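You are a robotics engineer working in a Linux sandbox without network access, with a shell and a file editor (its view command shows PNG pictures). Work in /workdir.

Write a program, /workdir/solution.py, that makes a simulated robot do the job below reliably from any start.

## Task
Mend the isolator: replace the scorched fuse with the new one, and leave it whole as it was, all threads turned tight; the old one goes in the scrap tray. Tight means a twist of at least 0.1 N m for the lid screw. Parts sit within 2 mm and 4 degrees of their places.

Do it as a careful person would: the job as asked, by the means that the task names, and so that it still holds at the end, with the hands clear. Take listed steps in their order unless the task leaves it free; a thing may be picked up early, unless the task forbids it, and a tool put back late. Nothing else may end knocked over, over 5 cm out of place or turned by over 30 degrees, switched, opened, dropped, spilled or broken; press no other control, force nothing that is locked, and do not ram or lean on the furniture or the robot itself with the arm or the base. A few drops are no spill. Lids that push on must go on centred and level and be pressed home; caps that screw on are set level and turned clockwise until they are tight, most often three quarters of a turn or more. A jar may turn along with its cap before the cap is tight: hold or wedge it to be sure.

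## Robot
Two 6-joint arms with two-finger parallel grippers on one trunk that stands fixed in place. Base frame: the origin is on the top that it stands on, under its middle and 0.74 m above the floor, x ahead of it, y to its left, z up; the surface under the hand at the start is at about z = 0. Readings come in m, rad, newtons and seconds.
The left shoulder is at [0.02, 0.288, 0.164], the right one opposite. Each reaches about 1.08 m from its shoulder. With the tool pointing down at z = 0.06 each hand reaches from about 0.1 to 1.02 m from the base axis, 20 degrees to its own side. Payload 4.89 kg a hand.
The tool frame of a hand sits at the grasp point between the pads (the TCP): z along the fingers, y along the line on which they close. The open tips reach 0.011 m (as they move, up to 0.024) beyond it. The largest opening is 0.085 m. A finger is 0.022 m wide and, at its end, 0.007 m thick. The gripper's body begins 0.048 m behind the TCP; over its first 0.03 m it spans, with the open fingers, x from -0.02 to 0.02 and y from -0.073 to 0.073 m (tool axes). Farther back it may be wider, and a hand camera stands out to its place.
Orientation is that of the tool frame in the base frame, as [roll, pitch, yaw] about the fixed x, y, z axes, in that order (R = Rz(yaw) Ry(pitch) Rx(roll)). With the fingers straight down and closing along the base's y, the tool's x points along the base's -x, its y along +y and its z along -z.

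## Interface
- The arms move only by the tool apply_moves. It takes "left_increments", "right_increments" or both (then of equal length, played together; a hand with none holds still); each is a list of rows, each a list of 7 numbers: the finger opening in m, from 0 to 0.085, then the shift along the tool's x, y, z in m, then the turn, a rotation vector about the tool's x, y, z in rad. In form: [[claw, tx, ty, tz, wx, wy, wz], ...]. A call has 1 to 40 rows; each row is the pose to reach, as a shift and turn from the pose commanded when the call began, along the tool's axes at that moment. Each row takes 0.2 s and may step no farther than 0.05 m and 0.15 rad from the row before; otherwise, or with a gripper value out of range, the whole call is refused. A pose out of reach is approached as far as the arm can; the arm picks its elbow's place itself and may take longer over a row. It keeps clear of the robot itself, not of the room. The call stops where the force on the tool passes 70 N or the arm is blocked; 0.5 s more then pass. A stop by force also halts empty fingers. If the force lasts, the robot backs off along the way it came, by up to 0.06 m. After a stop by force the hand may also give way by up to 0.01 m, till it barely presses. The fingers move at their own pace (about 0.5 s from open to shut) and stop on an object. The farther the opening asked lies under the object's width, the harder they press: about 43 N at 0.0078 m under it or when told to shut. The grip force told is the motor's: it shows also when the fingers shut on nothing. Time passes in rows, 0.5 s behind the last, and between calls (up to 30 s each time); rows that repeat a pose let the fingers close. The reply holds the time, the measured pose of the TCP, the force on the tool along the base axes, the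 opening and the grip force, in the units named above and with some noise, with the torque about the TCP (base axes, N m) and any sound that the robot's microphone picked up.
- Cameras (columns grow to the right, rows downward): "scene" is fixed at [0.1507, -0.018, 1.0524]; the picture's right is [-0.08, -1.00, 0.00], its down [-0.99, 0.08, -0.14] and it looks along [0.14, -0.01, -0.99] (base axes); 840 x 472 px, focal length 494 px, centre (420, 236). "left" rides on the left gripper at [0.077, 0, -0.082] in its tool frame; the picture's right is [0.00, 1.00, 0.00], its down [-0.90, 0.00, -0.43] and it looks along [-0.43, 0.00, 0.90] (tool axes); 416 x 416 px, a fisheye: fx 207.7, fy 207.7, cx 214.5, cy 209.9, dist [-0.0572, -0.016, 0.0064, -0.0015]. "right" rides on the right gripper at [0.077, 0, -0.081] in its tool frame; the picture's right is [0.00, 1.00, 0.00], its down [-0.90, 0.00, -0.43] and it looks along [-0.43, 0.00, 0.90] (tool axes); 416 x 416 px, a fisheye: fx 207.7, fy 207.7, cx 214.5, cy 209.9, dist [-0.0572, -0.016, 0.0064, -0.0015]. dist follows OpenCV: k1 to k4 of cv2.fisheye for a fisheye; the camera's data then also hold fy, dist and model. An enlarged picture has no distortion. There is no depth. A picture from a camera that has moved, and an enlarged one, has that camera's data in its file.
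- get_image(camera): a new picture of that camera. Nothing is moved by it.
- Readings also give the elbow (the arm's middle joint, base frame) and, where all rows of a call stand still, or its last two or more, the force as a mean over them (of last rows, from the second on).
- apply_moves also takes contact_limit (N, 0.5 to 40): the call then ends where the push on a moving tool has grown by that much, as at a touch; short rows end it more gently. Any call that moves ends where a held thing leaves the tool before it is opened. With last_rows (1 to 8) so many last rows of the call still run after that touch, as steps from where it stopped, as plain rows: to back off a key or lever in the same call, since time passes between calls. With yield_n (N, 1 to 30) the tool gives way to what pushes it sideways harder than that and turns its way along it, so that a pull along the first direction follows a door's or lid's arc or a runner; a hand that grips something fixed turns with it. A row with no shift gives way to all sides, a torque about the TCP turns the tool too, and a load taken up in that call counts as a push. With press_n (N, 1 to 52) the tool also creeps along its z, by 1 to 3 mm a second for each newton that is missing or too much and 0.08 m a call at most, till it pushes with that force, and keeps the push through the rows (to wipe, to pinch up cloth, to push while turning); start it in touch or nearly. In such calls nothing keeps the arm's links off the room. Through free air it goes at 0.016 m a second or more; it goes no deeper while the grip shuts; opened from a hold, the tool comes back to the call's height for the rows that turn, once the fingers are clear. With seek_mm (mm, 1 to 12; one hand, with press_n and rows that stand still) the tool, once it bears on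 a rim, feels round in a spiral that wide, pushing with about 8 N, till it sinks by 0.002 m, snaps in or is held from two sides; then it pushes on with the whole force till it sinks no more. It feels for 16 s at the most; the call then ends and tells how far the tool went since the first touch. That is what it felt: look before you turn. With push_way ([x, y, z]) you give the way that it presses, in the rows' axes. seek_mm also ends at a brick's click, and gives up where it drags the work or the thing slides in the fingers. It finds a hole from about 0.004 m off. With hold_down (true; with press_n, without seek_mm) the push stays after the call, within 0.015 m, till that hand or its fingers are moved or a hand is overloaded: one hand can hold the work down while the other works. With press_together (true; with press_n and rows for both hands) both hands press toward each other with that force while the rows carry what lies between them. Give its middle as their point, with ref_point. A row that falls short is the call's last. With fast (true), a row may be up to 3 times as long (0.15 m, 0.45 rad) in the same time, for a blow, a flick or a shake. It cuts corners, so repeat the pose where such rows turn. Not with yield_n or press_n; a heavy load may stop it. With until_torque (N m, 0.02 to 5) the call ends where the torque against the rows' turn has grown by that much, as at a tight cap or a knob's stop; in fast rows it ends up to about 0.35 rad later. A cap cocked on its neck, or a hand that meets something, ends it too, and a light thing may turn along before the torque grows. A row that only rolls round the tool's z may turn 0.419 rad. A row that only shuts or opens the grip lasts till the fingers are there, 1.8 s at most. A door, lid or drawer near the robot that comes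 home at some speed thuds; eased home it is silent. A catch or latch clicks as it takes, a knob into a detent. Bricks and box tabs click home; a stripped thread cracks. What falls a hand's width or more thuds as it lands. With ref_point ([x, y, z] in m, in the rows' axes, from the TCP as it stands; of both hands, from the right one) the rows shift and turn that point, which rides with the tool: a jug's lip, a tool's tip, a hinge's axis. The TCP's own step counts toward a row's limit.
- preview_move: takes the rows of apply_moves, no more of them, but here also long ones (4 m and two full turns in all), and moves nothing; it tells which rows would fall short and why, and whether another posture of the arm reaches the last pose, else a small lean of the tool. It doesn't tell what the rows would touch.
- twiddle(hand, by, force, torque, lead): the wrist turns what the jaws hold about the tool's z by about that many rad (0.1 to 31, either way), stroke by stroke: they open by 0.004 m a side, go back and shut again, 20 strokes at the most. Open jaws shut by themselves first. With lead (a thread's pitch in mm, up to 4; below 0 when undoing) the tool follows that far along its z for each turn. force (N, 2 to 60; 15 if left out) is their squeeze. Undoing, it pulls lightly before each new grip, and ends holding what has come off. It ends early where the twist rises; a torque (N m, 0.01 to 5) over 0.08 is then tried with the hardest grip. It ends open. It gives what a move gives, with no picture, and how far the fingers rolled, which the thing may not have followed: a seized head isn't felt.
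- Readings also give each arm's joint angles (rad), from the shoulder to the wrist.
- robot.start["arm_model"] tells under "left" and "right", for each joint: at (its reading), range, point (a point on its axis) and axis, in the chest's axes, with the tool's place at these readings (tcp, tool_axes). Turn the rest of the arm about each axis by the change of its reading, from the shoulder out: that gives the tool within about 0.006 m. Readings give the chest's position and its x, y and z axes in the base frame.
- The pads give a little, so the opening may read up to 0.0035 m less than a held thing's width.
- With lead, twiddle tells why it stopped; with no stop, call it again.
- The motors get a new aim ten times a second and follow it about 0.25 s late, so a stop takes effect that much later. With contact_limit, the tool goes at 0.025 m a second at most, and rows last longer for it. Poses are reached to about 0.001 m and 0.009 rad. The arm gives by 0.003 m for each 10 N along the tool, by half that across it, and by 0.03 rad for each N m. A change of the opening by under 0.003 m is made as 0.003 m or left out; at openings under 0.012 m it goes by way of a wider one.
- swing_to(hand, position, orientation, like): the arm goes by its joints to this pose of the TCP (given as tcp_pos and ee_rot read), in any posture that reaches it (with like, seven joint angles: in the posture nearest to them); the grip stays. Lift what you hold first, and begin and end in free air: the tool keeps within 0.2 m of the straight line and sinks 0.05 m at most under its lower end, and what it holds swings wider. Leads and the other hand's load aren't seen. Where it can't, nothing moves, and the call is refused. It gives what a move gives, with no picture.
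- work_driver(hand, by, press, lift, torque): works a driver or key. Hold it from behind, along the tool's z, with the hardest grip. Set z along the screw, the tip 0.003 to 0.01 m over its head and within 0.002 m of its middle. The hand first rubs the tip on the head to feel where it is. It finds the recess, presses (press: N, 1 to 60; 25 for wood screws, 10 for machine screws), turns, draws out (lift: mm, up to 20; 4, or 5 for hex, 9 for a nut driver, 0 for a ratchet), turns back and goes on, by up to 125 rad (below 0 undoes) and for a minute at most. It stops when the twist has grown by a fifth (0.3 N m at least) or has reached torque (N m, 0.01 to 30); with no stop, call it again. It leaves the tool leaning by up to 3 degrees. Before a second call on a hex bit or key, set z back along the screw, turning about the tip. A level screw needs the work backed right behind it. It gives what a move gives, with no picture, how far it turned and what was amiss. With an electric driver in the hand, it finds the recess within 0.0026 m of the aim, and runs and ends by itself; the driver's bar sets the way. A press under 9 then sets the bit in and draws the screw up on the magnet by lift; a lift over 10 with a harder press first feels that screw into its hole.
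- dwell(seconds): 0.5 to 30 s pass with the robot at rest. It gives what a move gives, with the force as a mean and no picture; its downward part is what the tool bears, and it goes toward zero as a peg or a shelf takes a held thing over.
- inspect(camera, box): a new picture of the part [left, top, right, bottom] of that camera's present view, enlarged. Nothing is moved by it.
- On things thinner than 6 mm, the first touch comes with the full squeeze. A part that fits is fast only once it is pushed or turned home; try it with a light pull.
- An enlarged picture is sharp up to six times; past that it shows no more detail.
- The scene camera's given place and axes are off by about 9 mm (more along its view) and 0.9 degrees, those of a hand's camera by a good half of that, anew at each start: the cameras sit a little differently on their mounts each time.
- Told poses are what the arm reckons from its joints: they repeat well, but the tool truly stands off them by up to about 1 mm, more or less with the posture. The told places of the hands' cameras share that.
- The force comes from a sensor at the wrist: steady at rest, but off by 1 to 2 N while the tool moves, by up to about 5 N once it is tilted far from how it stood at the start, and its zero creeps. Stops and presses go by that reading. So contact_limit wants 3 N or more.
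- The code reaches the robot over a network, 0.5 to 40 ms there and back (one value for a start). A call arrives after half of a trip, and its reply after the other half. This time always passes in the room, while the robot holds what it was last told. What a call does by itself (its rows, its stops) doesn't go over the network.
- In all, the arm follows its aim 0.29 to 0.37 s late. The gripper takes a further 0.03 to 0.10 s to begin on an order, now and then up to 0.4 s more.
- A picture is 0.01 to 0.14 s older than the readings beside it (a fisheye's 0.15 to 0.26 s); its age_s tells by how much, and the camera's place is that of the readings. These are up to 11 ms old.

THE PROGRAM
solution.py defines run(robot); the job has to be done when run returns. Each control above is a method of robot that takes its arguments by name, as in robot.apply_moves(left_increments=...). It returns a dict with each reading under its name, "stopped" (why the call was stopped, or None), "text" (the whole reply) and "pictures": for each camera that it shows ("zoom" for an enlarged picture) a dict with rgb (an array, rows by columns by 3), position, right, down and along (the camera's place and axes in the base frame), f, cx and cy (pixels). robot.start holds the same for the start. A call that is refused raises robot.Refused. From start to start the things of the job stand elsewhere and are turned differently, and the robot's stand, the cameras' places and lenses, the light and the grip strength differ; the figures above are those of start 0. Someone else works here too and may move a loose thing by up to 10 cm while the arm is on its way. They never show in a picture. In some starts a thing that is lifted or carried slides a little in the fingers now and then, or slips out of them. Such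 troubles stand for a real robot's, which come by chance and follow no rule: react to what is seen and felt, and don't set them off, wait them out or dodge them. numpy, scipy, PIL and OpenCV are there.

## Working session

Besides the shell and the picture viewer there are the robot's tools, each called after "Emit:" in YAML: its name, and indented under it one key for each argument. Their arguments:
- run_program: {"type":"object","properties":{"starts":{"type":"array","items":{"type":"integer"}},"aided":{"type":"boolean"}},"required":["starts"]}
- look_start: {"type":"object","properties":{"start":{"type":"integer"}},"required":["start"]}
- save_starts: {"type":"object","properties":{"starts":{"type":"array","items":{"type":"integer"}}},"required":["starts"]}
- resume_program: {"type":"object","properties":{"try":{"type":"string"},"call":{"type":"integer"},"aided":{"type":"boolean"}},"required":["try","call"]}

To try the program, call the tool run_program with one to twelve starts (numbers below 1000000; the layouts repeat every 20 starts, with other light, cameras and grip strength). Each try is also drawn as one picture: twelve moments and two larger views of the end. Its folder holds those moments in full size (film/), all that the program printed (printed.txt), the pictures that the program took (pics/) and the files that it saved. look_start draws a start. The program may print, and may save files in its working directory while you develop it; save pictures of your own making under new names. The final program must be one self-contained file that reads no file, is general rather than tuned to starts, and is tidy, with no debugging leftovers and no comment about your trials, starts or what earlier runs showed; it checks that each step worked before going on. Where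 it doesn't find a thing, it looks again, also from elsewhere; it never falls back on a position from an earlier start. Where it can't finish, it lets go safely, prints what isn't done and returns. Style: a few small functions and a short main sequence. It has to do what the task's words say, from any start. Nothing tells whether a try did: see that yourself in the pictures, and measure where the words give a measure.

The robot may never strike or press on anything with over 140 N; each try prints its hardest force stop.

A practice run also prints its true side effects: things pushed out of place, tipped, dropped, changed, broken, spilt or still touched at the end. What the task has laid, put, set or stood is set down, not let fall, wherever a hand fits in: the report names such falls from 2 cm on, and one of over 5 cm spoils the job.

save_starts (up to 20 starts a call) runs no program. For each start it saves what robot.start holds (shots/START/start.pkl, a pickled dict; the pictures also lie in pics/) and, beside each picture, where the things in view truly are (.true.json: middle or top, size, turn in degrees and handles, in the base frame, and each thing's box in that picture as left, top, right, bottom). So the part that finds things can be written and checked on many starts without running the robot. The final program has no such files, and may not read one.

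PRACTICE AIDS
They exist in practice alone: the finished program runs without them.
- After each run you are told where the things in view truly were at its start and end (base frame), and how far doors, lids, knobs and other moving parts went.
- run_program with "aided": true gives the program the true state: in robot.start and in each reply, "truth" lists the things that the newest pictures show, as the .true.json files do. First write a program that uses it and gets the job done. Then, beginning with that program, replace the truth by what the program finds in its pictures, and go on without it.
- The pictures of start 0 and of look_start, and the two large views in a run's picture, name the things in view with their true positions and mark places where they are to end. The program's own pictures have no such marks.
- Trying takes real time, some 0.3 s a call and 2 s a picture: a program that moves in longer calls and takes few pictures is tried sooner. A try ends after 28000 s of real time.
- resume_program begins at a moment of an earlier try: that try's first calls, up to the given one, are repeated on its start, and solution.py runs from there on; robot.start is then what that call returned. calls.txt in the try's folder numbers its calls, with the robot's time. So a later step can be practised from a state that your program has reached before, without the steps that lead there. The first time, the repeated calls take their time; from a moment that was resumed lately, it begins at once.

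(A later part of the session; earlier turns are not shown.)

```bash
cd /workdir/dev && cat src/f_handle.py src/g_driver.py src/h_job.py
```

```text
# ---------------------------------------------------------------- finding things

def note(bench, part, pose):
    """Record where a part rests; what is fitted in it goes along."""
    if part is LID and LID in bench.fitted:
        part, pose = BOX, pose @ inv(LID.home)
    if part is DOCK:
        part, bench.where[DRIVER] = BLOCK, pose @ DRIVER.home
    bench.where[part] = pose
    if part is BOX:
        bench.where.update({inner: pose @ inner.home for inner in bench.fitted})


def landmark(bench, part):
    """What to look at to locate a part, and where that was seen last."""
    if part is BOX or part in bench.fitted:
        part = LID if LID in bench.fitted else BOX
    return part, bench.where.get(part)


def unmasked(hand, picture):
    """The picture without what the hand holds."""
    for _, points in hand.load.patches if hand.load else ():
        picture.cover(carry(hand.held, 1.1 * points - 0.1 * points.mean(axis=0)))
    return picture


def sight(bench, part):
    """Measure a resting part from where the right hand is; False if it is not about where it was."""
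    hand, (mark, guess) = bench.right, landmark(bench, part)
    picture = unmasked(hand, hand.zoom(carry(guess, mark.bounds(0.012))))
    if mark is NEW_FUSE and (inv(guess) @ picture.told)[0, 3] > 0:
        guess = guess @ at(yaw=np.pi)
    LOG[-1].update(kind='sight', part=mark.name, guess=guess, load=hand.load and hand.load.name, held=hand.held) #DEV
    pose = locate(picture, mark, guess, 0.012, tilt=0.02 if mark is DRIVER else 1e-5)
    print('   sight', mark.name, (pose - guess)[:2, 3] * 1e3, np.round([np.degrees(wrap(heading(pose) - heading(guess))), search(picture, mark, pose[None])[0], agreement(picture, mark.patches, pose)], 2)) #DEV
    if search(picture, mark, pose[None])[0] < 0.2 or agreement(picture, mark.patches, pose) < 0.35:
        return False
    note(bench, mark, pose)
    return True


def spot(bench, part, pictures):
    """Search whole pictures for a part; False if none shows it."""
    mark, last = landmark(bench, part)
    if mark in (DRIVER, BLOCK) and bench.right.load is not DRIVER:
        mark = DOCK
    height = LID.home[2, 3] if mark in bench.fitted else 0
    pose, score = detect([unmasked(bench.right, picture) for picture in pictures], mark, height)
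    print('   spot', mark.name, None if pose is None else (pose[:3, 3], np.degrees(heading(pose))), score) #DEV
    if score < 0.55:
        return False
    note(bench, mark, mark.turned_like(pose, at(yaw=-np.pi / 2) if last is None else last))
    return True


def seek(bench, part, pictures=None):
    """Look for a part in the pictures or round the hand, then over the whole mat from other places."""
    if not spot(bench, part, pictures or [bench.right.wide()]):
        if not any(spot(bench, part, bench.survey(shift)) for shift in (-0.1, 0.07, 0)):
            raise Failed(f'the {part.name} is not to be seen')


def visit(bench, part, view):
    """Bring the right hand to the pose that view() gives for the part's place, and measure the part from there."""
    for _ in range(5):
        place = bench.where[part]
        bench.travel(bench.right, view(place))
        if not sight(bench, part):
            seek(bench, part)
        elif apart(place, bench.where[part]) < 0.008:
            return bench.where[part]
    if part.grips and part not in bench.fitted:
        bench.fallen = part
    raise Failed(f'the {part.name} is not to be made out')


def views_round(bench, part, span):
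    """Pictures from three sides of the place where a part was last."""
    hand, (x, y), pictures = bench.right, bench.where[part][:2, 3], []
    hand.claw, z = 0.085, 0.14 + 0.75 * span
    for roll in (1.7, 0, -1.7):
        yaw = np.arctan2(y + 0.42, x - 0.06) + roll - 0.3
        poses = [down(x, y, z + extra, yaw + turn)
                 for extra in (0, 0.05, 0.1, 0.18) for turn in (0, 0.4, -0.4, 0.8, -0.8)]
        bench.travel(hand, bench.choose(hand, [(3 * pose[2, 3], [pose], pose) for pose in poses]))
        pictures.append(hand.zoom(post(norm(part.half) + span, (0.02, 0.05), x, y)))
        LOG[-1].update(kind='fallen', part=part.name, last=bench.where[part], span=span) #DEV
    return pictures


def find_fallen(bench, part):
    """Look for a part that has left the fingers: close by, then farther round, then all over the mat."""
    near = True
    for _ in range(5):
        last, span = bench.where[part], 0.04 if near else 0.12
        pose, score = locate_fallen(views_round(bench, part, span), part, last, span)
        print('   fallen', part.name, span, round(score, 2), pose[:3, 3], np.degrees([heading(pose), np.arccos(pose[2, 2])])); tshow(part.name.split()[-1]) #DEV
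        if score > 0.4:
            bench.where[part] = part.turned_like(pose, last)
            if near and apart(pose, last) < 0.035:
                return bench.where[part]
        elif not near:
            seek(bench, part)
        near = score > 0.4 or not near
    raise Failed(f'the fallen {part.name} is not to be made out')


def measure_camera(bench):
    """Find how the right camera sits on its mount, from four sides of the lid."""
    hand = bench.right
    sides = (2.4, 0.19, 0, 0.02), (0.8, 0.3, 0.12, 0), (-0.8, 0.3, -0.12, 0), (-2.4, 0.19, 0, 0.02)
    for _ in range(3):
        pictures = bench.survey()
        for part in (LID, DRIVER):
            seek(bench, part, pictures)
        lid, views = bench.where[LID], []
        for roll, z, side, ahead in sides:
            yaw = arm_shape(1, down(*lid[:2, 3], z)).swing + roll
            poses = [at(*lid[:2, 3], z + extra, yaw) @ down(ahead, side * sign, 0)
                     for extra in (0, 0.06, 0.12) for sign in (1, -1)]
            bench.travel(hand, bench.choose(hand, [(3 * pose[2, 3], [pose], pose) for pose in poses]))
            views.append(hand.zoom(carry(lid, LID.ring)))
        mount, lid, error = calibrate(views, LID, lid)
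        print('   cal', np.degrees(rotvec(mount)), mount[:3, 3] * 1e3, error) #DEV
        if error < 0.6:
            hand.mount = mount
            return note(bench, LID, lid)
    raise Failed('the camera could not be measured in')


def get_ready(bench):
    for hand in (bench.left, bench.right):
        hand.slide(raised(hand.pose, HIGH - hand.pose[2, 3]))
    bench.travel(bench.left, REST['left'])
    measure_camera(bench)
    pictures = bench.survey()
    for part in (DRIVER, TRAY, NEW_FUSE):
        seek(bench, part, pictures)


# ---------------------------------------------------------------- taking and placing

NUDGES = (0, 0), (0, 0), (0.0012, 0), (-0.0012, 0), (0, 0.0012), (0, -0.0012)


def strain(pose):
    """How far from an easy posture a pose of the right hand is."""
    shape = arm_shape(1, pose)
    return 0.1 * abs(shape.roll if shape else np.pi) + 2 * (1 + pose[2, 2])


def plain(part, grip):
    """Whether a grip is the one that the part is best worked with."""
    axis = 1 if part is DRIVER else 0
    return abs(grip[:3, axis] @ part.grips[0][:3, axis]) > 0.97 and grip[2, 2] < 0


def from_above(tool):
    return tool[2, 2] < -0.42 and abs(tool[2, 1]) < 0.6


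def best_attitude(part, grip):
    """The most upright attitude in which a part that is held so can be set down."""
    attitudes = [attitude @ at(yaw=turn) for attitude in part.attitudes for turn in (0, np.pi)]
    return max(attitudes, key=lambda attitude: from_above(attitude @ grip) * (2 + attitude[2, 2]))


def best_grip(bench, part, place, tried=()):
    """The grip that leaves the arm room here and in the isolator, and is least like those tried in vain."""
    options = []
    for grip in part.grips:
        tool = place @ grip
        poses = [tool @ at(z=-0.11), tool, raised(tool, 0.08)]
        if part in (LID, GUARD, PLUG) and plain(part, grip) and part is not bench.fallen:
            poses.append(bench.where[BOX] @ part.home @ grip)
        cost = strain(tool) + 0.7 * (not plain(part, grip)) + 3 * (1 - best_attitude(part, grip)[2, 2])
        cost += sum(0.4 * abs(tool[:3, 1] @ other[:3, 1]) + 0.1 * np.trace(tool[:3, :3].T @ other[:3, :3])
                    for other in tried if apart(place, other) < 0.03)
        if from_above(tool) and (plain(part, grip) or part not in bench.fitted):
            options.append((cost + 0.3 * tool[1, 0] * (part is OLD_FUSE), poses, grip))
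    return bench.choose(bench.right, options, [part])


def best_place(bench, places, ignore=()):
    """Of places for the load, the one that suits the arm best."""
    tool = inv(bench.right.hold)
    return bench.choose(bench.right, [(strain(place @ tool), [place @ tool], place) for place in places], ignore)


def pinch(bench, part, grip):
    """Go in along the fingers and close them on a part; False if they meet something or do not find it."""
    hand, goal = bench.right, bench.where[part] @ grip
    hand.claw = part.opening(grip)
    hand.settle(goal @ at(z=-0.035 - 0.025 * (part is DRIVER)))
    if hand.touch(goal, 6, 0.003):
        hand.slide(hand.pose @ at(z=-0.0015))
    x, _, z = (inv(hand.pose) @ goal)[:3, 3]
    if z < 0.006:
        hand.jaws(0)
        st(hand, 'grasp') #DEV
        if abs(hand.gap - part.width(grip)) < 0.003:
            hand.load, hand.hold = part, at(x, 0, z) @ inv(grip)
            return True
        hand.jaws(part.opening(grip))
    print('!! pinch', part.name, round(z, 4), hand.gap) #DEV
    hand.slide(hand.pose @ at(z=-0.06))
    return False


def grasp(bench, part):
    """Find a part and close the right hand on it."""
    hand, tried = bench.right, []
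    for _ in range(6):
        hand.claw = part.opening(part.grips[0])
        place = visit(bench, part, lambda place: place @ best_grip(bench, part, place, tried) @ at(z=-0.11))
        grip = best_grip(bench, part, place, tried)
        if norm(rotvec(inv(hand.pose) @ place @ grip)) < 0.5:
            if pinch(bench, part, grip):
                return hand.note_look()
            tried.append(place @ grip)
    raise Failed(f'the {part.name} could not be gripped')


def release(bench):
    """Let go of the load where it rests, and rise."""
    hand = bench.right
    part, hand.load = hand.load, None
    hand.jaws(part.opening(inv(hand.hold)))
    hand.slide(hand.pose @ at(z=-0.07), step=0.02)


def hold_down(bench):
    """Press the isolator on the bench with the left hand's fingertips: on the lid's handle, else on a screw's boss."""
    hand, box = bench.left, bench.where[BOX]
    bosses = [box @ at(yaw=end) @ at(-SCREW_X, 0, 0.052) for end in (0, np.pi)]
    options = []
    for place in [box @ at(-0.035, 0, 0.072)] if LID in bench.fitted else bosses:
        for yaw in np.arange(-3, 4) * 0.4:
            pose = place @ down(0, 0, 0, yaw, -0.6) @ at(-0.011, 0, -0.024)
            options.append((0.3 * abs(yaw), [pose, raised(pose, 0.017) @ at(z=-0.1)], pose))
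    goal = bench.choose(hand, options, [BOX, *bench.fitted])
    hand.jaws(0)
    bench.travel(hand, raised(goal, 0.017) @ at(z=-0.1))
    hand.slide(raised(goal, 0.017))
    touched = hand.touch(raised(goal, 0.005), 5) or hand.touch(raised(goal, -0.008), 5, 0.0009)
    st(hand, 'hold touch'); print('   ', (hand.pose - goal)[:3, 3] * 1e3) #DEV
    if not touched or hand.pose[2, 3] > goal[2, 3] + 0.005:
        raise Failed('the isolator could not be held down')
    hand.press(45, hold_down=True)


def withdraw_left(bench):
    hand = bench.left
    hand.slide(raised(hand.pose, 0.03), step=0.01)
    hand.slide(hand.pose @ at(z=-0.1))
    bench.travel(hand, REST['left'])


def lift(bench):
    """Raise the load; the isolator is held down against one that sits tight in it, and one that stays is let go."""
    hand, part = bench.right, bench.right.load
    start, clear = hand.pose, raised(hand.pose, 0.018)
    free = not hand.touch(clear, 7)
    if not free and part is not LID:
        hold_down(bench)
        free = hand.slide(clear, step=0.002)
        withdraw_left(bench)
    if not free:
        hand.touch(start, 10)
        if norm((hand.held - bench.where[BOX] @ part.home)[:3, 3]) < 0.005:
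            bench.fitted.add(part)
            bench.fallen = None
        release(bench)
        raise Failed(f'the {part.name} does not come out')
    bench.fitted.discard(part)
    bench.fallen = None
    hand.slide(raised(clear, 0.065 if part is DRIVER else 0.035), step=0.02)


def take(bench, part):
    grasp(bench, part)
    lift(bench)


def lower(bench, place, lead=0.01, ready=lambda: True):
    """Bring the load over a place and, if it is ready, down until it touches; gives how far above the place it is."""
    hand = bench.right
    bench.travel(hand, raised(place, lead + 0.05) @ inv(hand.hold))
    hand.gauge()
    if not hand.touch(raised(place, lead + 0.008) @ inv(hand.hold), 5, 0.003):
        hand.settle(raised(place, lead + 0.004) @ inv(hand.hold), hand.hold[:3, 3])
        print('   settled', (hand.held - place)[:3, 3] * 1e3) #DEV
        if ready():
            hand.touch(raised(place, -0.008) @ inv(hand.hold), 4)
    print('   touched', (hand.held - place)[:3, 3] * 1e3, hand.force) #DEV
    return hand.held[2, 3] - place[2, 3]


def bare_ground(bench):
    """For each point of the mat, how far it is from anything but the load."""
    free = bench.free
    for part, place in bench.where.items():
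        if part is not bench.right.load:
            ground = GRID.reshape(-1, 3) + UP * carry(place, part.middle)[2]
            free = np.minimum(free, box_distance(ground, place @ at(*part.middle), part.half).reshape(free.shape))
    return np.float32(free)


def free_place(bench):
    """A bare place on the mat for the load: near the isolator, reached by a low way, and fit to take it from again."""
    hand, part, grip = bench.right, bench.right.load, inv(bench.right.hold)
    attitude, free, options = best_attitude(part, grip), bare_ground(bench), []
    footprint = np.array([(x, y, 0) for x in np.linspace(-1, 1, 13) for y in np.linspace(-1, 1, 7)]) * part.half
    onward = [other for other in part.grips if from_above(other) and from_above(attitude @ other)]
    grips = [grip] if plain(part, grip) else [grip, *onward[:1]]
    for turn in (0, 0.6, -0.6, 1.6, -1.6, 3.1):
        turned = at(yaw=heading(hand.pose) - heading(attitude @ grip) + turn) @ attitude
        poses = spread(GRID[36:136:4, 12:228:4].reshape(-1, 3) + turned[:3, 3], [turned])
        room = on_map(free, placed(poses, footprint + part.middle)).min(axis=1)
        from_box = norm(poses[:, :2, 3] - bench.where[BOX][:2, 3], axis=1)
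        cost = 2 * from_box - 15 * np.minimum(room, 0.045) + 0.1 * abs(turn)
        options += [(cost[k], [poses[k] @ grip @ at(z=-back) for grip in grips for back in (0, 0.11)], poses[k])
                    for k in np.argsort(cost)[:240:3] if room[k] > 0.02]
    places = bench.ranked(hand, options)[:40]
    for place in places:
        way = bench.best_way(hand, hand.pose, raised(place, 0.06) @ grip)
        if way.room > 0.005 and max(row[2, 3] for row in way.rows) < 0.18:
            return place
    return places[0]


def park(bench):
    """Set the load down on the mat."""
    hand = bench.right
    for _ in range(3):
        place = free_place(bench)
        if lower(bench, place) < 0.01:
            bench.where[hand.load] = place
            return release(bench)
        hand.slide(raised(hand.pose, 0.04))
        bench.free[norm(GRID - place[:3, 3], axis=2) < 0.06] = 0
    raise Failed(f'the {hand.load.name} could not be set down')


def screw_heads(hand):
    """For each screw in the held lid: a close picture, and the pose of its head when it hangs there."""
    heads = [hand.held @ at(end * SCREW_X, 0, 0.0115) for end in (1, -1)]
    return [(hand.zoom(carry(head, post(0.012, (-0.004, 0.008)))), head) for head in heads]


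def still_hangs(before, after, likeness):
    """Whether a screw's head looks as it did, and not raised."""
    (old, old_head), (new, head) = before, after
    same, risen = (cv2.matchTemplate(new.flattened(raised(head, rise), half), old.flattened(old_head, 0.007),
                                     cv2.TM_CCOEFF_NORMED).max() for rise, half in ((0, 0.008), (0.004, 0.01)))
    print('   head', round(same, 3), round(risen, 3)); tshow('lid') #DEV
    return same > max(risen, likeness)


def enter_screws(hand, place):
    """Dip the lid until both screws sink into their bosses; one that misses is pushed up and leans to its hole."""
    for attempt, nudge in enumerate(NUDGES[:2] + NUDGES + NUDGES[:2]):
        over, dipped = (at(*nudge, height) @ place @ inv(hand.hold) for height in (0.018, 0.0098))
        hand.settle(over, hand.hold[:3, 3])
        before = screw_heads(hand)
        hand.touch(dipped, 5)
        print('   dip', attempt, (hand.held - place)[:3, 3] * 1e3) #DEV
        if all(still_hangs(*views, 0.96 - 0.003 * attempt) for views in zip(before, screw_heads(hand))):
            return True
        hand.touch(over, 7)
    return False


def seat(bench):
    """Press the load home in the isolator; if it does not go home, lift it out again."""
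    hand, part = bench.right, bench.right.load
    place, hand.heard = bench.where[BOX] @ part.home, ''
    if part is NEW_FUSE:
        place = best_place(bench, [place, place @ at(yaw=np.pi)], [BOX])
    height = lower(bench, place, part.lead, lambda: part is not LID or enter_screws(hand, place))
    if -0.005 < height < part.lead + (-0.006 if part is LID else 0.002):
        height = hand.press(8) - place[2, 3]
        print('   pressed', (hand.held - place)[:3, 3] * 1e3, hand.force) #DEV
        for force in (20, 32, 44, 52) if part.snaps else (15,):
            if (part.snaps or height > 0.0012) and height < part.lead - 0.003 and 'snap' not in hand.heard:
                height = hand.press(force, rows=8) - place[2, 3]
                print('   pushed', force, (hand.held - place)[:3, 3] * 1e3, hand.force) #DEV
    if -0.006 < height < 0.002 and ('snap' in hand.heard or not part.snaps):
        bench.fitted.add(part)
        note(bench, BOX, bench.where[BOX])
        return True
    bench.where[part], bench.fallen = hand.held, part
    lift(bench)
    return False


# ---------------------------------------------------------------- the screwdriver

def set_way(bench, inward):
    """Push the driver's bar over with a left finger: its green end in to drive in, its red end to drive out."""
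    right, left = bench.right, bench.left
    places = {facing: at(0.3, -0.1, 0.135, facing * np.pi / 2) for facing in (1, -1)}
    facing, shown = min(places.items(), key=lambda item: carry(item[1] @ inv(right.hold), WRIST)[:2].sum())
    bench.travel(right, shown @ inv(right.hold))
    right.gauge()
    right.slide(shown @ inv(right.hold))
    astride = down(0.3, -0.1, 0.232, -np.pi / 2, -1.0) @ at(z=-0.005)
    left.claw = 0.085
    bench.travel(left, astride @ at(z=-0.15))
    left.slide(astride @ at(z=-0.06))
    if not left.touch(astride, 5, 0.004):
        left.touch(at(x=facing * (0.023 if inward else -0.023)) @ astride, 9)
        st(left, 'bar') #DEV
        left.slide(astride)
    left.slide(astride @ at(z=-0.15))
    bench.travel(left, REST['left'])


def find_tip(bench, part, point):
    """Feel and see where the bit's tip is, at a point on top of a part, and measure the part from the same place."""
    hand = bench.right

    def upright(pose):
        if part is BLOCK:
            return pose @ at(*point)
        return best_place(bench, [at(*carry(pose, point), yaw) for yaw in np.arange(12) * np.pi / 6])
    place = upright(visit(bench, part, lambda pose: raised(upright(pose), 0.03) @ inv(hand.hold)))
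    hand.gauge()
    hand.slide(raised(place, 0.01) @ inv(hand.hold))
    if not hand.touch(raised(place, -0.01) @ inv(hand.hold), 3.5):
        raise Failed(f'the bit does not meet the {part.name}')
    print('   tip touch', (hand.held - place)[:3, 3] * 1e3) #DEV
    hand.hold = hand.hold @ at(z=place[2, 3] - hand.held[2, 3])
    hand.slide(raised(hand.pose, 0.006), rest=1)
    picture = hand.zoom(carry(hand.held, post(0.015, (0, 0.02))))
    picture.cover(carry(hand.held, post(0.006, (0.045, 0.1))))
    LOG[-1].update(kind='tip', guess=hand.held) #DEV
    seen = fit(picture, BIT, lambda n: hand.held @ at(z=0.19) @ spin(*n, 0) @ at(z=-0.19), np.full(2, 0.02), 0.004)
    print('   tip', (seen - hand.held)[:3, 3] * 1e3, round(agreement(picture, BIT, seen), 2)) #DEV
    hand.hold = inv(hand.pose) @ seen
    sight(bench, part)


def run_screw(hand, screw, inward):
    """Press the bit on a screw, which runs the motor; True once the screw is tight, or free."""
    hand.slide(raised(hand.pose, 0.007))
    hand.slide(raised(screw, 0.012) @ inv(hand.hold), rest=1)
    hand.touch(screw @ inv(hand.hold), 3.5)
    heights, idle_twist = [hand.held[2, 3] - screw[2, 3]], hand.twist
    done, hand.heard = False, ''
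    print('   touch', (hand.held - screw)[:3, 3] * 1e3) #DEV
    while not done and len(heights) < 16:
        engaged = heights[-1] < 0.0068 if inward else min(heights) < 0.0032
        if heights[-1] < -0.003 or (not engaged and len(heights) >= len(NUDGES)):
            break
        miss = (0, 0) if engaged else (screw - hand.held)[:2, 3] + NUDGES[len(heights)]
        hand.press(10 + 0.25 * len(heights), at(*miss) @ hand.pose, rows=3)
        heights.append(hand.held[2, 3] - screw[2, 3])
        print('   run', (hand.held - screw)[:3, 3] * 1e3, hand.force, hand.moment) #DEV
        if inward:
            done = heights[-1] < 0.0025 and ('click' in hand.heard or hand.twist > idle_twist + 0.5)
        else:
            steady = len(heights) > 3 and abs(heights[-1] - heights[-3]) < 0.0003
            done = steady and heights[-1] > min(0.0043, min(heights) + 0.002)
    return done


def draw_out(hand, inward):
    """Take the push and then the twist off the bit, so that it doesn't bind in the screw, and lift it clear."""
    hand.slide(raised(hand.pose, 0.004))
    hand.slide(hand.held @ at(yaw=0.05 if inward else -0.05) @ inv(hand.hold))
    hand.slide(raised(hand.pose, LID_TOP + 0.027 - hand.held[2, 3]), step=0.005)


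def stow_driver(bench):
    hand = bench.right
    for _ in range(3):
        find_tip(bench, BLOCK, (-0.02, 0, 0.07))
        block = bench.where[BLOCK]
        hand.settle(raised(block, 0.076) @ inv(hand.hold), hand.hold[:3, 3], 0.0005)
        hand.touch(raised(block, 0.007) @ inv(hand.hold), 8, 0.0037)
        print('   stow', (hand.held - block)[:3, 3] * 1e3, hand.force) #DEV
        if hand.held[2, 3] < 0.011:
            bench.where[DRIVER] = block @ DRIVER.home
            return release(bench)
        hand.slide(raised(block, 0.1) @ inv(hand.hold), step=0.01)
    raise Failed('the screwdriver does not go into its block')


def work_screws(bench, inward):
    """Tighten or undo both lid screws; undone, they stay in the lid's holes."""
    hand = bench.right
    take(bench, DRIVER)
    set_way(bench, inward)
    for end in (1, -1):
        for attempt in range(5):
            find_tip(bench, BOX, (end * 0.075, 0, LID_TOP))
            screw = at(*carry(bench.where[BOX], (end * SCREW_X, 0, LID_TOP)), heading(hand.held))
            done = run_screw(hand, screw, inward)
            draw_out(hand, inward)
            if done:
                break
            if attempt == 1:
                set_way(bench, inward)
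        else:
            raise Failed('a lid screw does not turn')
    stow_driver(bench)


# ---------------------------------------------------------------- mishaps

def scrapped(bench):
    x, y, z = carry(inv(bench.where[TRAY]) @ bench.where[OLD_FUSE], OLD_FUSE.middle)
    return abs(x) < 0.055 and abs(y) < 0.04 and z < 0.022


def free_hands(bench):
    """Put away what is still held, note what has fallen, and bring the left hand clear."""
    hand = bench.right
    hand.dwell(1)
    if hand.slipped:
        bench.fallen, bench.where[hand.load] = hand.load, hand.held
        bench.fitted.discard(hand.load)
    if hand.load and hand.load in (bench.fallen, *bench.fitted):
        release(bench)
    if apart(bench.left.pose, REST['left']) > 0.02:
        withdraw_left(bench)
    if hand.load is DRIVER:
        stow_driver(bench)
    elif hand.load:
        park(bench)


def retrieve(bench, part):
    """Pick up a part that has fallen and set it down on the mat, again and again until it is upright."""
    if part is DRIVER:
        return seek(bench, DRIVER)
    tried = []
    for _ in range(6):
        bench.fallen = part
        place = find_fallen(bench, part)
        grip = best_grip(bench, part, place, tried)
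        bench.travel(bench.right, place @ grip @ at(z=-0.11))
        if pinch(bench, part, grip):
            lift(bench)
            park(bench)
            if bench.where[part][2, 2] > 0.99:
                return
        else:
            tried.append(place @ grip)
    if part is not OLD_FUSE or not scrapped(bench):
        raise Failed(f'the fallen {part.name} could not be picked up')


def recover(bench):
    free_hands(bench)
    if bench.fallen:
        retrieve(bench, bench.fallen)
        bench.fallen = None


def stand_clear(bench):
    """Bring the right hand to rest; a load that could not be put away is set down where it is."""
    hand = bench.right
    if hand.load:
        hand.touch(raised(hand.pose, -hand.held[2, 3] - 0.01), 5, 0.003)
        release(bench)
    bench.travel(hand, REST['right'])


def succeeds(bench, action, *arguments):
    try:
        action(bench, *arguments)
    except Exception as mishap:
        print(f'Mishap: {mishap}')
        print('!! mishap', SPY.n, round(SPY.t), mishap); traceback.print_exc(file=sys.stdout) #DEV
        return False
    return True


def perform(bench, *step):
    """Do a step; after a mishap, put things in order and try again. False if it can't be done."""
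    return succeeds(bench, *step) or any(succeeds(bench, recover) and succeeds(bench, *step) for _ in range(4))


# ---------------------------------------------------------------- the job

def remove(bench, part):
    if part in bench.fitted:
        take(bench, part)
        park(bench)


def open_lid(bench):
    if LID in bench.fitted:
        work_screws(bench, inward=False)
        remove(bench, LID)


def scrap_old_fuse(bench):
    def inside(tray):
        return best_place(bench, [tray @ at(0, 0, 0.004, yaw) for yaw in np.arange(4) * np.pi / 2], [TRAY])
    if not scrapped(bench):
        take(bench, OLD_FUSE)
        place = inside(visit(bench, TRAY, lambda tray: raised(inside(tray), 0.13) @ inv(bench.right.hold)))
        if lower(bench, place) > 0.012:
            raise Failed('the scorched fuse does not reach the bottom of the tray')
        bench.where[OLD_FUSE] = place
        release(bench)


def install(bench, part):
    """Put a part in its place in the isolator; one that had to be taken at a slant is laid down and taken again."""
    for _ in range(4):
        if part not in bench.fitted:
            visit(bench, BOX, lambda box: raised(box @ best_grip(bench, LID, box), 0.14))
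            take(bench, part)
            if plain(part, inv(bench.right.hold)) and (seat(bench) or seat(bench)):
                release(bench)
            else:
                park(bench)
    if part not in bench.fitted:
        raise Failed(f'the {part.name} does not go home')


STEPS = (('find the things', get_ready),
         ('pull the plug', remove, PLUG),
         ('undo the screws and take the lid off', open_lid),
         ('take the guard off', remove, GUARD),
         ('put the scorched fuse in the scrap tray', scrap_old_fuse),
         ('press the new fuse in', install, NEW_FUSE),
         ('put the guard back', install, GUARD),
         ('put the lid back', install, LID),
         ('tighten the lid screws', work_screws, True),
         ('press the plug home', install, PLUG))


def run(robot):
    bench = Bench(robot)
    for index, (name, *step) in enumerate(STEPS):
        print('==', name, SPY.n, round(SPY.t)); tag(name) #DEV
        if not perform(bench, *step):
            print('Not done:', '; '.join(name for name, *_ in STEPS[index:]))
            break
    else:
        print('The isolator is mended.')
    succeeds(bench, free_hands)
    succeeds(bench, stand_clear)
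```

```bash
cd /workdir/dev && cat mk.sh t_common.py t_res.py t5.py t12.py pr.sh w4.py ed.py; ls ../runs/050_start3230 ../runs/050_start3230/film; ./mk.sh t5
```

```text
#!/bin/bash
# mk.sh test : src/*.py + t_common.py + test -> solution.py ; mk.sh alone : final (without #DEV lines)
cd /workdir/dev
if [ -z "$1" ]; then cat src/*.py | grep -v '#DEV' > ../solution.py; else cat src/*.py t_common.py t_res.py $1.py > ../solution.py; fi
python3 -m py_compile ../solution.py


import pickle, sys, traceback
np.set_printoptions(precision=4, suppress=True, linewidth=200)
LOG=[]; TRUTH={}; TAG=['']
class Spy:
    def __init__(s,robot): s.r=robot; s.start=robot.start; s.Refused=robot.Refused; s.note(robot.start); s.t=0; s.n=0
    def note(s,r):
        if r.get('truth'):
            for n in {t['name'] for t in r['truth']}: TRUTH[n]=[t for t in r['truth'] if t['name']==n]
            s.last=r['truth']
    def __getattr__(s,n):
        f=getattr(s.r,n)
        def g(**k):
            r=f(**k); s.n+=1; s.t=r.get('time',s.t)
            if n in('get_image','inspect'): s.note(r)
            extra=[l for l in r['text'].split('\n') if not l.startswith(('left_','right_','chest','time','left joints allow','right joints allow','hardest press','stops so far'))]
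            if 'leant' in r['text'] or 'passed its limit' in r['text']: print('!! HIT',s.n,TAG[0])
            if n not in('get_image','inspect','preview_move') and extra: print(f'   [{s.n} t{s.t:.0f}]',' | '.join(e.replace('the force on the tool changed by as much as was asked','CONTACT').split('; the commanded pose')[0][:300] for e in extra))
            return r
        return g
_init=Picture.__init__
def _pinit(s,data,hand_pose,gap,mount):
    _init(s,data,hand_pose,gap,mount)
    LOG.append(dict(tag=TAG[0],pic=dict(data,rgb=cv2.imencode('.png',data['rgb'])[1].tobytes()),pose=hand_pose.copy(),gap=gap,mount=mount.copy(),truth=getattr(SPY,'last',None)))
Picture.__init__=_pinit
def tag(t): TAG[0]=t
def tpose(n,z=0,k=0): t=TRUTH[n][k]; return at(*t['centre'][:2],z,np.radians(t['yaw']))
def tshow(*names):
    print('      T',[(t['name'][:12],t.get('centre'),t.get('yaw'),t.get('tilt'),t.get('now')) for t in SPY.last if any(n in t['name'] for n in names)])
def st(h,t=''): print(f'{t:12s} [{SPY.n} t{SPY.t:.0f}] {h.name[0]} p{h.pose[:3,3]} F{h.force} M{h.moment} gap {h.gap}')
_run=run
def run(robot):
    global SPY
    SPY=Spy(robot)
    import contextlib, io
    out=io.StringIO()
    with contextlib.redirect_stdout(out):
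        try: main(SPY)
        except Exception: traceback.print_exc(file=sys.stdout)
    open('out.txt','w').write(out.getvalue()); pickle.dump(LOG,open('log.pkl','wb'))
    L=out.getvalue().split('\n'); print([l for l in L if l.startswith('==')][-1:], [l[3:60] for l in L if l.startswith('!!')][:5], L[-2][:200])
def resumed(robot,claw=0.):
    robot.start=dict(robot.start); robot.start['pictures']={n:robot.get_image(camera=n)['pictures'][n] for n in('left','right')}
    b=Bench(robot); b.right.claw=claw; return b
def ortho_(m): 
    m=np.array(m,float); m[:3,:3]=Rotation.from_matrix(m[:3,:3]).as_matrix(); return m
def main(robot): _run(robot); print("== end",SPY.n,round(SPY.t))

def main(robot):
    b=resumed(robot,0); r=b.right
    st(r,'start'); r.slide(raised(r.pose,0.004)); st(r,'eased')
    c=at(0.227,-0.102)
    r.slide(c@at(yaw=0.12)@inv(c)@r.pose); st(r,'turn %.3f'%heading(r.pose))
    for k in range(8):
        r.slide(raised(r.pose,0.003),step=0.005); st(r,'rise'); r.wide(); tshow('lid screw')
    print('== end')
#!/bin/bash
f=/workdir/runs/$1/out.txt; [ -f $f ] || f=/workdir/runs/$1/printed.txt
sed -e 's/np.float64//g' -e 's/; the commanded pose now.*//' -e 's/stopped in row [0-9]* //' $f | grep -v 'hand): CONTACT$' | grep -v '^Traceback\|^  File\|^    [a-z~^]\|^  *[~^]\|^<run_path>\|^Mishap' | cut -c1-${2:-150}
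import pickle,sys,numpy as np,cv2
sys.path.insert(0,'/workdir')
import solution as S
from solution import *
S.SPY=None
PARTS={p.name:p for p in (LID,PLUG,GUARD,NEW_FUSE,OLD_FUSE,BOX,TRAY,BLOCK,DRIVER)}
def pic(e): return Picture(dict(e['pic'],rgb=cv2.imdecode(np.frombuffer(e['pic']['rgb'],np.uint8),-1)),e['pose'],e['gap'],e['mount'])
def prep(e):
    p=pic(e)
    if e.get('load'):
        for _,pts in PARTS[e['load']].patches: p.cover(carry(e['held'],1.1*pts-0.1*pts.mean(axis=0)))
    return p
def draw(p,part,pose,size=420):
    im=(p.data['rgb'][...,::-1]*(0.6+0.4*p.clear[...,None])).astype(np.uint8).copy()
    within=max(1.2,0.0006*p.pixels_per_metre(pose[:3,3])); rim,n,g=edges(p,part.patches,pose,2*within); ok=np.abs(misfit(p,pose,rim,n,g))<within
    for q,o in zip(p.project(carry(pose,rim)),ok): cv2.circle(im,tuple(int(round(v)) for v in q),1,(0,255,255) if o else (255,0,0),-1)
    return cv2.resize(im,(size,size),interpolation=cv2.INTER_AREA)
if __name__=='__main__':
    out=[]
    for r,n in (('043_start2','scrap tray'),('045_start108','scrap tray'),('045_start117','scrap tray'),('045_start101','new fuse'),('045_start115','new fuse'),('045_start116','new fuse')):
        e=[e for e in pickle.load(open(f'/workdir/runs/{r}/log.pkl','rb')) if e.get('kind')=='sight' and e['part']==n][0]
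        p=prep(e); pose=locate(p,PARTS[n],e['guess'],0.012); print(r,n,pose[:3,3],np.degrees(heading(pose)),agreement(p,PARTS[n].patches,pose),[(t['centre'],t['yaw'],t['size']) for t in e['truth'] if t['name']==n]); out.append(draw(p,PARTS[n],pose))
    cv2.imwrite('/workdir/pics/w4.png',np.vstack([np.hstack(out[:3]),np.hstack(out[3:])]))
def sub(f,a,b):
    s=open(f).read(); assert s.count(a)==1,(f,a,s.count(a)); open(f,'w').write(s.replace(a,b))
def cut(f,a,b,new):
    s=open(f).read(); i=s.index(a); j=s.index(b,i) if b else len(s); open(f,'w').write(s[:i]+new+s[j:])
A,P,V,D,E,F,G,H=['src/'+n+'.py' for n in 'a_geom b0_parts c_vision d_arm e_bench f_handle g_driver h_job'.split()]
../runs/050_start3230:
calls.txt
film
film.png
pics
printed.txt
solution.py

../runs/050_start3230/film:
00_0s.png
01_27s.png
02_74s.png
03_100s.png
04_129s.png
05_165s.png
06_233s.png
07_297s.png
08_371s.png
09_462s.png
10_641s.png
11_713s.png
```

Emit:
run_program:
  starts: [3083,3146,3230,3020,3167,3209]
  aided: true

```text
start 3083: the program ran to its end; ended at 693 s after 434 calls; force stops 0; side effects: none; picture: runs/051_start3083/film.png
truly, at the start (base frame, m): isolator middle [0.307, -0.067, 0.026], turned -79.0 degrees; isolator lid middle [0.314, -0.066, 0.059], turned -79.0 degrees; new fuse middle [0.447, -0.357, 0.011], turned 90.0 degrees; lid screw middle [0.33, -0.152, 0.049], turned -79.0 degrees; orange service plug middle [0.323, -0.113, 0.057], turned -79.0 degrees; scrap top [0.37, 0.185, 0.004], turned -88.0 degrees; return tags bin middle [0.745, 0.46, 0.04], turned -88.0 degrees; leaflet middle [0.663, 0.014, 0.133], turned -93.0 degrees; fuse rest middle [0.4, -0.255, 0.009], turned -87.0 degrees; scrap tray middle [0.37, 0.185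, 0.011], turned -88.0 degrees; electric cross screwdriver middle [0.29, -0.429, 0.159], turned -119.0 degrees; way bar (green end pushed in: it drives in; red: o middle [0.286, -0.427, 0.108], slid to 0.005 (shut -0.005, open 0.005); screw stand middle [0.315, -0.255, 0.009], turned -92.0 degrees
truly, at the end (base frame, m): isolator middle [0.307, -0.068, 0.026], turned -79.0 degrees; isolator lid middle [0.313, -0.067, 0.059], turned -79.0 degrees; lid screw middle [0.33, -0.153, 0.049], turned 82.0 degrees; orange service plug middle [0.323, -0.114, 0.057], turned -79.0 degrees; scorched fuse middle [0.371, 0.186, 0.015], turned -88.0 degrees; scrap top [0.37, 0.185, 0.004], turned -88.0 degrees; electric cross screwdriver middle [0.291, -0.431, 0.159], turned -119.0 degrees; way bar (green end pushed in: it drives in; red: o middle [0.287, -0.428, 0.109], slid to 0.005 (shut -0.005, open 0.005); tool block middle [0.291, -0.43, 0.035], turned -119.0 degrees; fuse rest middle [0.4, -0.255, 0.009], turned -87.0 degrees; screw stand middle [0.315, -0.255, 0.009], turned -92.0 degrees
truly, parts that move: way bar (green end pushed in: it drives in; red: o slides from -5 (shut) to 5 (open) mm: 5 at the start, -5 to 5 on the way, 5 at the end; electric cross screwdriver shaft turns from 0 (shut) to 360 (open) degrees: -0 at the start, -88.7 to 5387.7 on the way, 2263.4 at the end
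['== end 434 693'] ['short [-0.3 -0.5  3.1]', 'choose 0.01 [ 0.3124 -0.0569  0.145 ]', 'mishap 308 496 the lid does not come out'] == end 434 693

start 3146: the program ran to its end; ended at 822 s after 523 calls; force stops 0; side effects: none; picture: runs/051_start3146/film.png
truly, at the start (base frame, m): isolator middle [0.154, -0.144, 0.026], turned -102.0 degrees; isolator lid middle [0.16, -0.145, 0.059], turned -102.0 degrees; new fuse middle [0.385, -0.212, 0.011], turned -149.0 degrees; lid screw middle [0.179, -0.059, 0.049], turned -102.0 degrees; lid screw middle [0.141, -0.231, 0.049], turned -102.0 degrees; orange service plug middle [0.15, -0.192, 0.057], turned -102.0 degrees; scrap top [0.27, 0.085, 0.004], turned -88.0 degrees; electric cross screwdriver middle [0.31, -0.48, 0.159], turned -72.0 degrees; way bar (green end pushed in: it drives in; red: o middle [0.306, -0.481, 0.108], slid to 0.005 (shut -0.005, open 0.005); electric cross screwdriver shaft middle [0.311, -0.48, 0.055], turned to -0.0 degrees (shut 0.0, open 360.0); tool block middle [0.311, -0.48, 0.035], turned -72.0 degrees; leaflet middle [0.594, -0.159, 0.133], turned -91.0 degrees; fuse rest middle [0.3, -0.355, 0.009], turned -87.0 degrees; screw stand middle [0.215, -0.355, 0.009], turned -92.0 degrees; scrap tray middle [0.27, 0.085, 0.011], turned -88.0 degrees
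truly, at the end (base frame, m): isolator middle [0.153, -0.144, 0.026], turned -102.0 degrees; isolator lid middle [0.159, -0.145, 0.059], turned -103.0 degrees; new fuse middle [0.166, -0.115, 0.027], turned -102.0 degrees; lid screw middle [0.179, -0.059, 0.049], turned 151.0 degrees; lid screw middle [0.141, -0.231, 0.049], turned 64.0 degrees; orange service plug middle [0.149, -0.192, 0.057], turned -102.0 degrees; scorched fuse middle [0.27, 0.086, 0.015], turned -88.0 degrees; scrap top [0.27, 0.085, 0.004], turned -88.0 degrees; electric cross screwdriver middle [0.31, -0.48, 0.159], turned -72.0 degrees; way bar (green end pushed in: it drives in; red: o middle [0.306, -0.481, 0.108], slid to 0.005 (shut -0.005, open 0.005); electric cross screwdriver shaft middle [0.311, -0.48, 0.055], turned to 2244.1 degrees (shut 0.0, open 360.0); fuse rest middle [0.3, -0.355, 0.009], turned -87.0 degrees; tool block middle [0.311, -0.479, 0.035], turned -72.0 degrees; leaflet middle [0.594, -0.159, 0.133], turned -91.0 degrees; screw stand middle [0.215, -0.355, 0.009], turned -92.0 degrees; return tags bin middle [0.645, 0.36, 0.04], turned -88.0 degrees
truly, parts that move: way bar (green end pushed in: it drives in; red: o slides from -5 (shut) to 5 (open) mm: 5 at the start, -5 to 5 on the way, 5 at the end; electric cross screwdriver shaft turns from 0 (shut) to 360 (open) degrees: -0 at the start, -0 to 5388.7 on the way, 2244.1 at the end
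['== end 523 822'] ['mishap 27 42 the lid is not to be seen', 'mishap 55 81 the lid is not to be seen', 'mishap 83 120 the lid is not to be seen', 'mishap 111 159 the lid is not to be seen', 'choose 0.01 [ 0.1618 -0.1362  0.145 ]'] == end 523 822

start 3230: the program ran to its end; ended at 1798 s after 1272 calls; force stops 1, the hardest at 70 N; side effects: none; picture: runs/051_start3230/film.png
truly, at the start (base frame, m): isolator middle [0.231, -0.092, 0.026], turned -71.0 degrees; isolator lid middle [0.237, -0.09, 0.059], turned -71.0 degrees; new fuse middle [0.446, -0.255, 0.011], turned -97.0 degrees; lid screw middle [0.208, -0.007, 0.049], turned -71.0 degrees; lid screw middle [0.266, -0.173, 0.049], turned -71.0 degrees; orange service plug middle [0.253, -0.135, 0.057], turned -71.0 degrees; scrap top [0.32, 0.135, 0.004], turned -88.0 degrees; leaflet middle [0.652, -0.007, 0.133], turned -87.0 degrees; fuse rest middle [0.35, -0.305, 0.009], turned -87.0 degrees; electric cross screwdriver middle [0.238, -0.466, 0.159], turned -109.0 degrees; way bar (green end pushed in: it drives in; red: o middle [0.234, -0.464, 0.108], slid to 0.005 (shut -0.005, open 0.005); screw stand middle [0.265, -0.305, 0.009], turned -92.0 degrees; electric cross screwdriver shaft middle [0.239, -0.466, 0.055], turned to -0.0 degrees (shut 0.0, open 360.0); tool block middle [0.239, -0.466, 0.035], turned -109.0 degrees; scrap tray middle [0.32, 0.135, 0.011], turned -88.0 degrees; return tags bin middle [0.695, 0.41, 0.04], turned -88.0 degrees
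truly, at the end (base frame, m): isolator middle [0.231, -0.093, 0.026], turned -71.0 degrees; isolator lid middle [0.242, -0.087, 0.063], turned -68.0 degrees; new fuse middle [0.227, -0.063, 0.027], turned -71.0 degrees; lid screw middle [0.209, -0.007, 0.053], turned -68.0 degrees; lid screw middle [0.276, -0.17, 0.053], turned 58.0 degrees; orange service plug middle [0.371, -0.07, 0.027], turned -71.0 degrees; scorched fuse middle [0.32, 0.137, 0.015], turned -88.0 degrees; scrap top [0.32, 0.135, 0.004], turned -88.0 degrees; electric cross screwdriver middle [0.236, -0.464, 0.159], turned -109.0 degrees; way bar (green end pushed in: it drives in; red: o middle [0.233, -0.463, 0.108], slid to 0.005 (shut -0.005, open 0.005); fuse rest middle [0.35, -0.305, 0.009], turned -87.0 degrees; electric cross screwdriver shaft middle [0.238, -0.465, 0.055], turned to -224978.9 degrees (shut 0.0, open 360.0); screw stand middle [0.265, -0.305, 0.009], turned -92.0 degrees; tool block middle [0.239, -0.465, 0.035], turned -109.0 degrees
truly, parts that move: way bar (green end pushed in: it drives in; red: o slides from -5 (shut) to 5 (open) mm: 5 at the start, -5 to 5 on the way, 5 at the end; electric cross screwdriver shaft turns from 0 (shut) to 360 (open) degrees: -0 at the start, -224979 to 5731.2 on the way, -224979 at the end
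['== end 1272 1798'] ['choose 0.01 [ 0.2341 -0.0816  0.145 ]', 'choose 0.01 [ 0.2337 -0.0815  0.145 ]', 'HIT 228 put the guard back', 'choose 0.01 [ 0.2337 -0.0816  0.145 ]', 'mishap 279 456 the lid does not come out'] == end 1272 1798

start 3020: the program ran to its end; ended at 629 s after 396 calls; force stops 0; side effects: none; picture: runs/051_start3020/film.png
truly, at the start (base frame, m): isolator middle [0.219, -0.066, 0.026], turned -84.0 degrees; isolator lid middle [0.225, -0.065, 0.059], turned -84.0 degrees; new fuse middle [0.46, -0.15, 0.011], turned -80.0 degrees; lid screw middle [0.235, -0.152, 0.049], turned -84.0 degrees; orange service plug middle [0.231, -0.113, 0.057], turned -84.0 degrees; scrap top [0.37, 0.185, 0.004], turned -88.0 degrees; leaflet middle [0.692, -0.159, 0.133], turned -90.0 degrees; electric cross screwdriver middle [0.434, -0.406, 0.159], turned -72.0 degrees; way bar (green end pushed in: it drives in; red: o middle [0.429, -0.407, 0.108], slid to 0.005 (shut -0.005, open 0.005); scrap tray middle [0.37, 0.185, 0.011], turned -88.0 degrees; tool block middle [0.435, -0.405, 0.035], turned -72.0 degrees; fuse rest middle [0.4, -0.255, 0.009], turned -87.0 degrees; screw stand middle [0.315, -0.255, 0.009], turned -92.0 degrees; return tags bin middle [0.745, 0.46, 0.04], turned -88.0 degrees
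truly, at the end (base frame, m): isolator middle [0.219, -0.066, 0.026], turned -84.0 degrees; isolator lid middle [0.225, -0.065, 0.059], turned -84.0 degrees; new fuse middle [0.222, -0.036, 0.027], turned -84.0 degrees; lid screw middle [0.235, -0.152, 0.049], turned -152.0 degrees; orange service plug middle [0.23, -0.113, 0.057], turned -84.0 degrees; scorched fuse middle [0.37, 0.186, 0.015], turned -88.0 degrees; scrap top [0.37, 0.185, 0.004], turned -88.0 degrees; electric cross screwdriver middle [0.436, -0.402, 0.159], turned -72.0 degrees; way bar (green end pushed in: it drives in; red: o middle [0.431, -0.405, 0.109], slid to 0.005 (shut -0.005, open 0.005); tool block middle [0.434, -0.406, 0.035], turned -72.0 degrees; fuse rest middle [0.4, -0.255, 0.009], turned -87.0 degrees; screw stand middle [0.315, -0.255, 0.009], turned -92.0 degrees; leaflet middle [0.692, -0.159, 0.133], turned -90.0 degrees
truly, parts that move: way bar (green end pushed in: it drives in; red: o slides from -5 (shut) to 5 (open) mm: 5 at the start, -5 to 5 on the way, 5 at the end; electric cross screwdriver shaft turns from 0 (shut) to 360 (open) degrees: -0 at the start, -0 to 7140.4 on the way, 3984.4 at the end
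['== end 396 629'] ['choose 0.01 [ 0.2243 -0.0558  0.145 ]', 'choose 0.01 [ 0.2244 -0.0555  0.145 ]', 'choose 0.01 [ 0.2247 -0.0548  0.145 ]'] == end 396 629

start 3167: the program ran to its end; ended at 698 s after 421 calls; force stops 0; side effects: none; picture: runs/051_start3167/film.png
truly, at the start (base frame, m): isolator middle [0.308, -0.137, 0.026], turned -19.0 degrees; isolator lid middle [0.31, -0.13, 0.059], turned -19.0 degrees; new fuse middle [0.412, -0.443, 0.011], turned -136.0 degrees; lid screw middle [0.227, -0.101, 0.049], turned -19.0 degrees; lid screw middle [0.393, -0.159, 0.049], turned -19.0 degrees; orange service plug middle [0.355, -0.146, 0.057], turned -19.0 degrees; scrap top [0.37, 0.135, 0.004], turned -88.0 degrees; electric cross screwdriver middle [0.307, -0.442, 0.159], turned -73.0 degrees; leaflet middle [0.655, -0.123, 0.133], turned -91.0 degrees; way bar (green end pushed in: it drives in; red: o middle [0.302, -0.444, 0.108], slid to 0.005 (shut -0.005, open 0.005); scrap tray middle [0.37, 0.135, 0.011], turned -88.0 degrees; fuse rest middle [0.4, -0.305, 0.009], turned -87.0 degrees; electric cross screwdriver shaft middle [0.307, -0.442, 0.055], turned to -0.0 degrees (shut 0.0, open 360.0); tool block middle [0.308, -0.442, 0.035], turned -73.0 degrees; screw stand middle [0.315, -0.305, 0.009], turned -92.0 degrees; return tags bin middle [0.745, 0.41, 0.04], turned -88.0 degrees
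truly, at the end (base frame, m): isolator middle [0.308, -0.137, 0.026], turned -19.0 degrees; isolator lid middle [0.31, -0.131, 0.059], turned -19.0 degrees; new fuse middle [0.282, -0.121, 0.027], turned 161.0 degrees; lid screw middle [0.227, -0.102, 0.049], turned -37.0 degrees; lid screw middle [0.393, -0.16, 0.049], turned 82.0 degrees; orange service plug middle [0.355, -0.146, 0.057], turned -19.0 degrees; scorched fuse middle [0.37, 0.136, 0.015], turned -88.0 degrees; scrap top [0.37, 0.135, 0.004], turned -88.0 degrees; electric cross screwdriver middle [0.309, -0.445, 0.159], turned -73.0 degrees; fuse rest middle [0.4, -0.305, 0.009], turned -87.0 degrees; tool block middle [0.307, -0.442, 0.035], turned -73.0 degrees; screw stand middle [0.315, -0.305, 0.009], turned -92.0 degrees; leaflet middle [0.655, -0.123, 0.133], turned -91.0 degrees
truly, parts that move: way bar (green end pushed in: it drives in; red: o slides from -5 (shut) to 5 (open) mm: 5 at the start, -5 to 5 on the way, 5 at the end; electric cross screwdriver shaft turns from 0 (shut) to 360 (open) degrees: -0 at the start, -127 to 5961.4 on the way, 2806.3 at the end
['== end 421 698'] ['choose 0.006 [ 0.2757 -0.1153  0.098 ]', 'short [ 3.  -1.   0.2]', 'pinch new fuse -0.0 0.0712', 'short [-2.6852  1.0529  2.4996]', 'choose 0.01 [ 0.301  -0.1277  0.145 ]'] == end 421 698

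start 3209: the program ran to its end; ended at 735 s after 454 calls; force stops 0; side effects: none; picture: runs/051_start3209/film.png
truly, at the start (base frame, m): isolator middle [0.311, -0.123, 0.026], turned -91.0 degrees; isolator lid middle [0.318, -0.123, 0.059], turned -91.0 degrees; new fuse middle [0.436, -0.213, 0.011], turned 161.0 degrees; lid screw middle [0.32, -0.035, 0.049], turned -91.0 degrees; lid screw middle [0.316, -0.211, 0.049], turned -91.0 degrees; orange service plug middle [0.317, -0.171, 0.057], turned -91.0 degrees; scrap top [0.32, 0.135, 0.004], turned -88.0 degrees; leaflet middle [0.646, -0.176, 0.133], turned -94.0 degrees; fuse rest middle [0.35, -0.305, 0.009], turned -87.0 degrees; electric cross screwdriver middle [0.211, -0.493, 0.159], turned -115.0 degrees; scrap tray middle [0.32, 0.135, 0.011], turned -88.0 degrees; way bar (green end pushed in: it drives in; red: o middle [0.207, -0.491, 0.108], slid to 0.005 (shut -0.005, open 0.005); screw stand middle [0.265, -0.305, 0.009], turned -92.0 degrees; return tags bin middle [0.695, 0.41, 0.04], turned -88.0 degrees; electric cross screwdriver shaft middle [0.212, -0.494, 0.055], turned to -0.0 degrees (shut 0.0, open 360.0)
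truly, at the end (base frame, m): isolator middle [0.311, -0.122, 0.026], turned -91.0 degrees; isolator lid middle [0.318, -0.122, 0.059], turned -92.0 degrees; new fuse middle [0.318, -0.093, 0.027], turned 89.0 degrees; lid screw middle [0.32, -0.035, 0.049], turned -66.0 degrees; lid screw middle [0.315, -0.211, 0.049], turned -107.0 degrees; orange service plug middle [0.316, -0.171, 0.057], turned -92.0 degrees; scorched fuse middle [0.32, 0.137, 0.015], turned -88.0 degrees; scrap top [0.32, 0.135, 0.004], turned -88.0 degrees; electric cross screwdriver middle [0.213, -0.497, 0.159], turned -116.0 degrees; way bar (green end pushed in: it drives in; red: o middle [0.208, -0.493, 0.109], slid to 0.005 (shut -0.005, open 0.005); fuse rest middle [0.35, -0.305, 0.009], turned -87.0 degrees; screw stand middle [0.265, -0.305, 0.009], turned -92.0 degrees; leaflet middle [0.646, -0.176, 0.133], turned -94.0 degrees; tool block middle [0.212, -0.494, 0.035], turned -115.0 degrees
truly, parts that move: way bar (green end pushed in: it drives in; red: o slides from -5 (shut) to 5 (open) mm: 5 at the start, -5 to 5 on the way, 5 at the end; electric cross screwdriver shaft turns from 0 (shut) to 360 (open) degrees: -0 at the start, -0 to 6038.4 on the way, 2867.2 at the end
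['== end 454 735'] ['choose 0.01 [ 0.3184 -0.1138  0.145 ]', 'choose 0.01 [ 0.3184 -0.1138  0.145 ]', 'choose 0.01 [ 0.3184 -0.1124  0.145 ]'] == end 454 735
```

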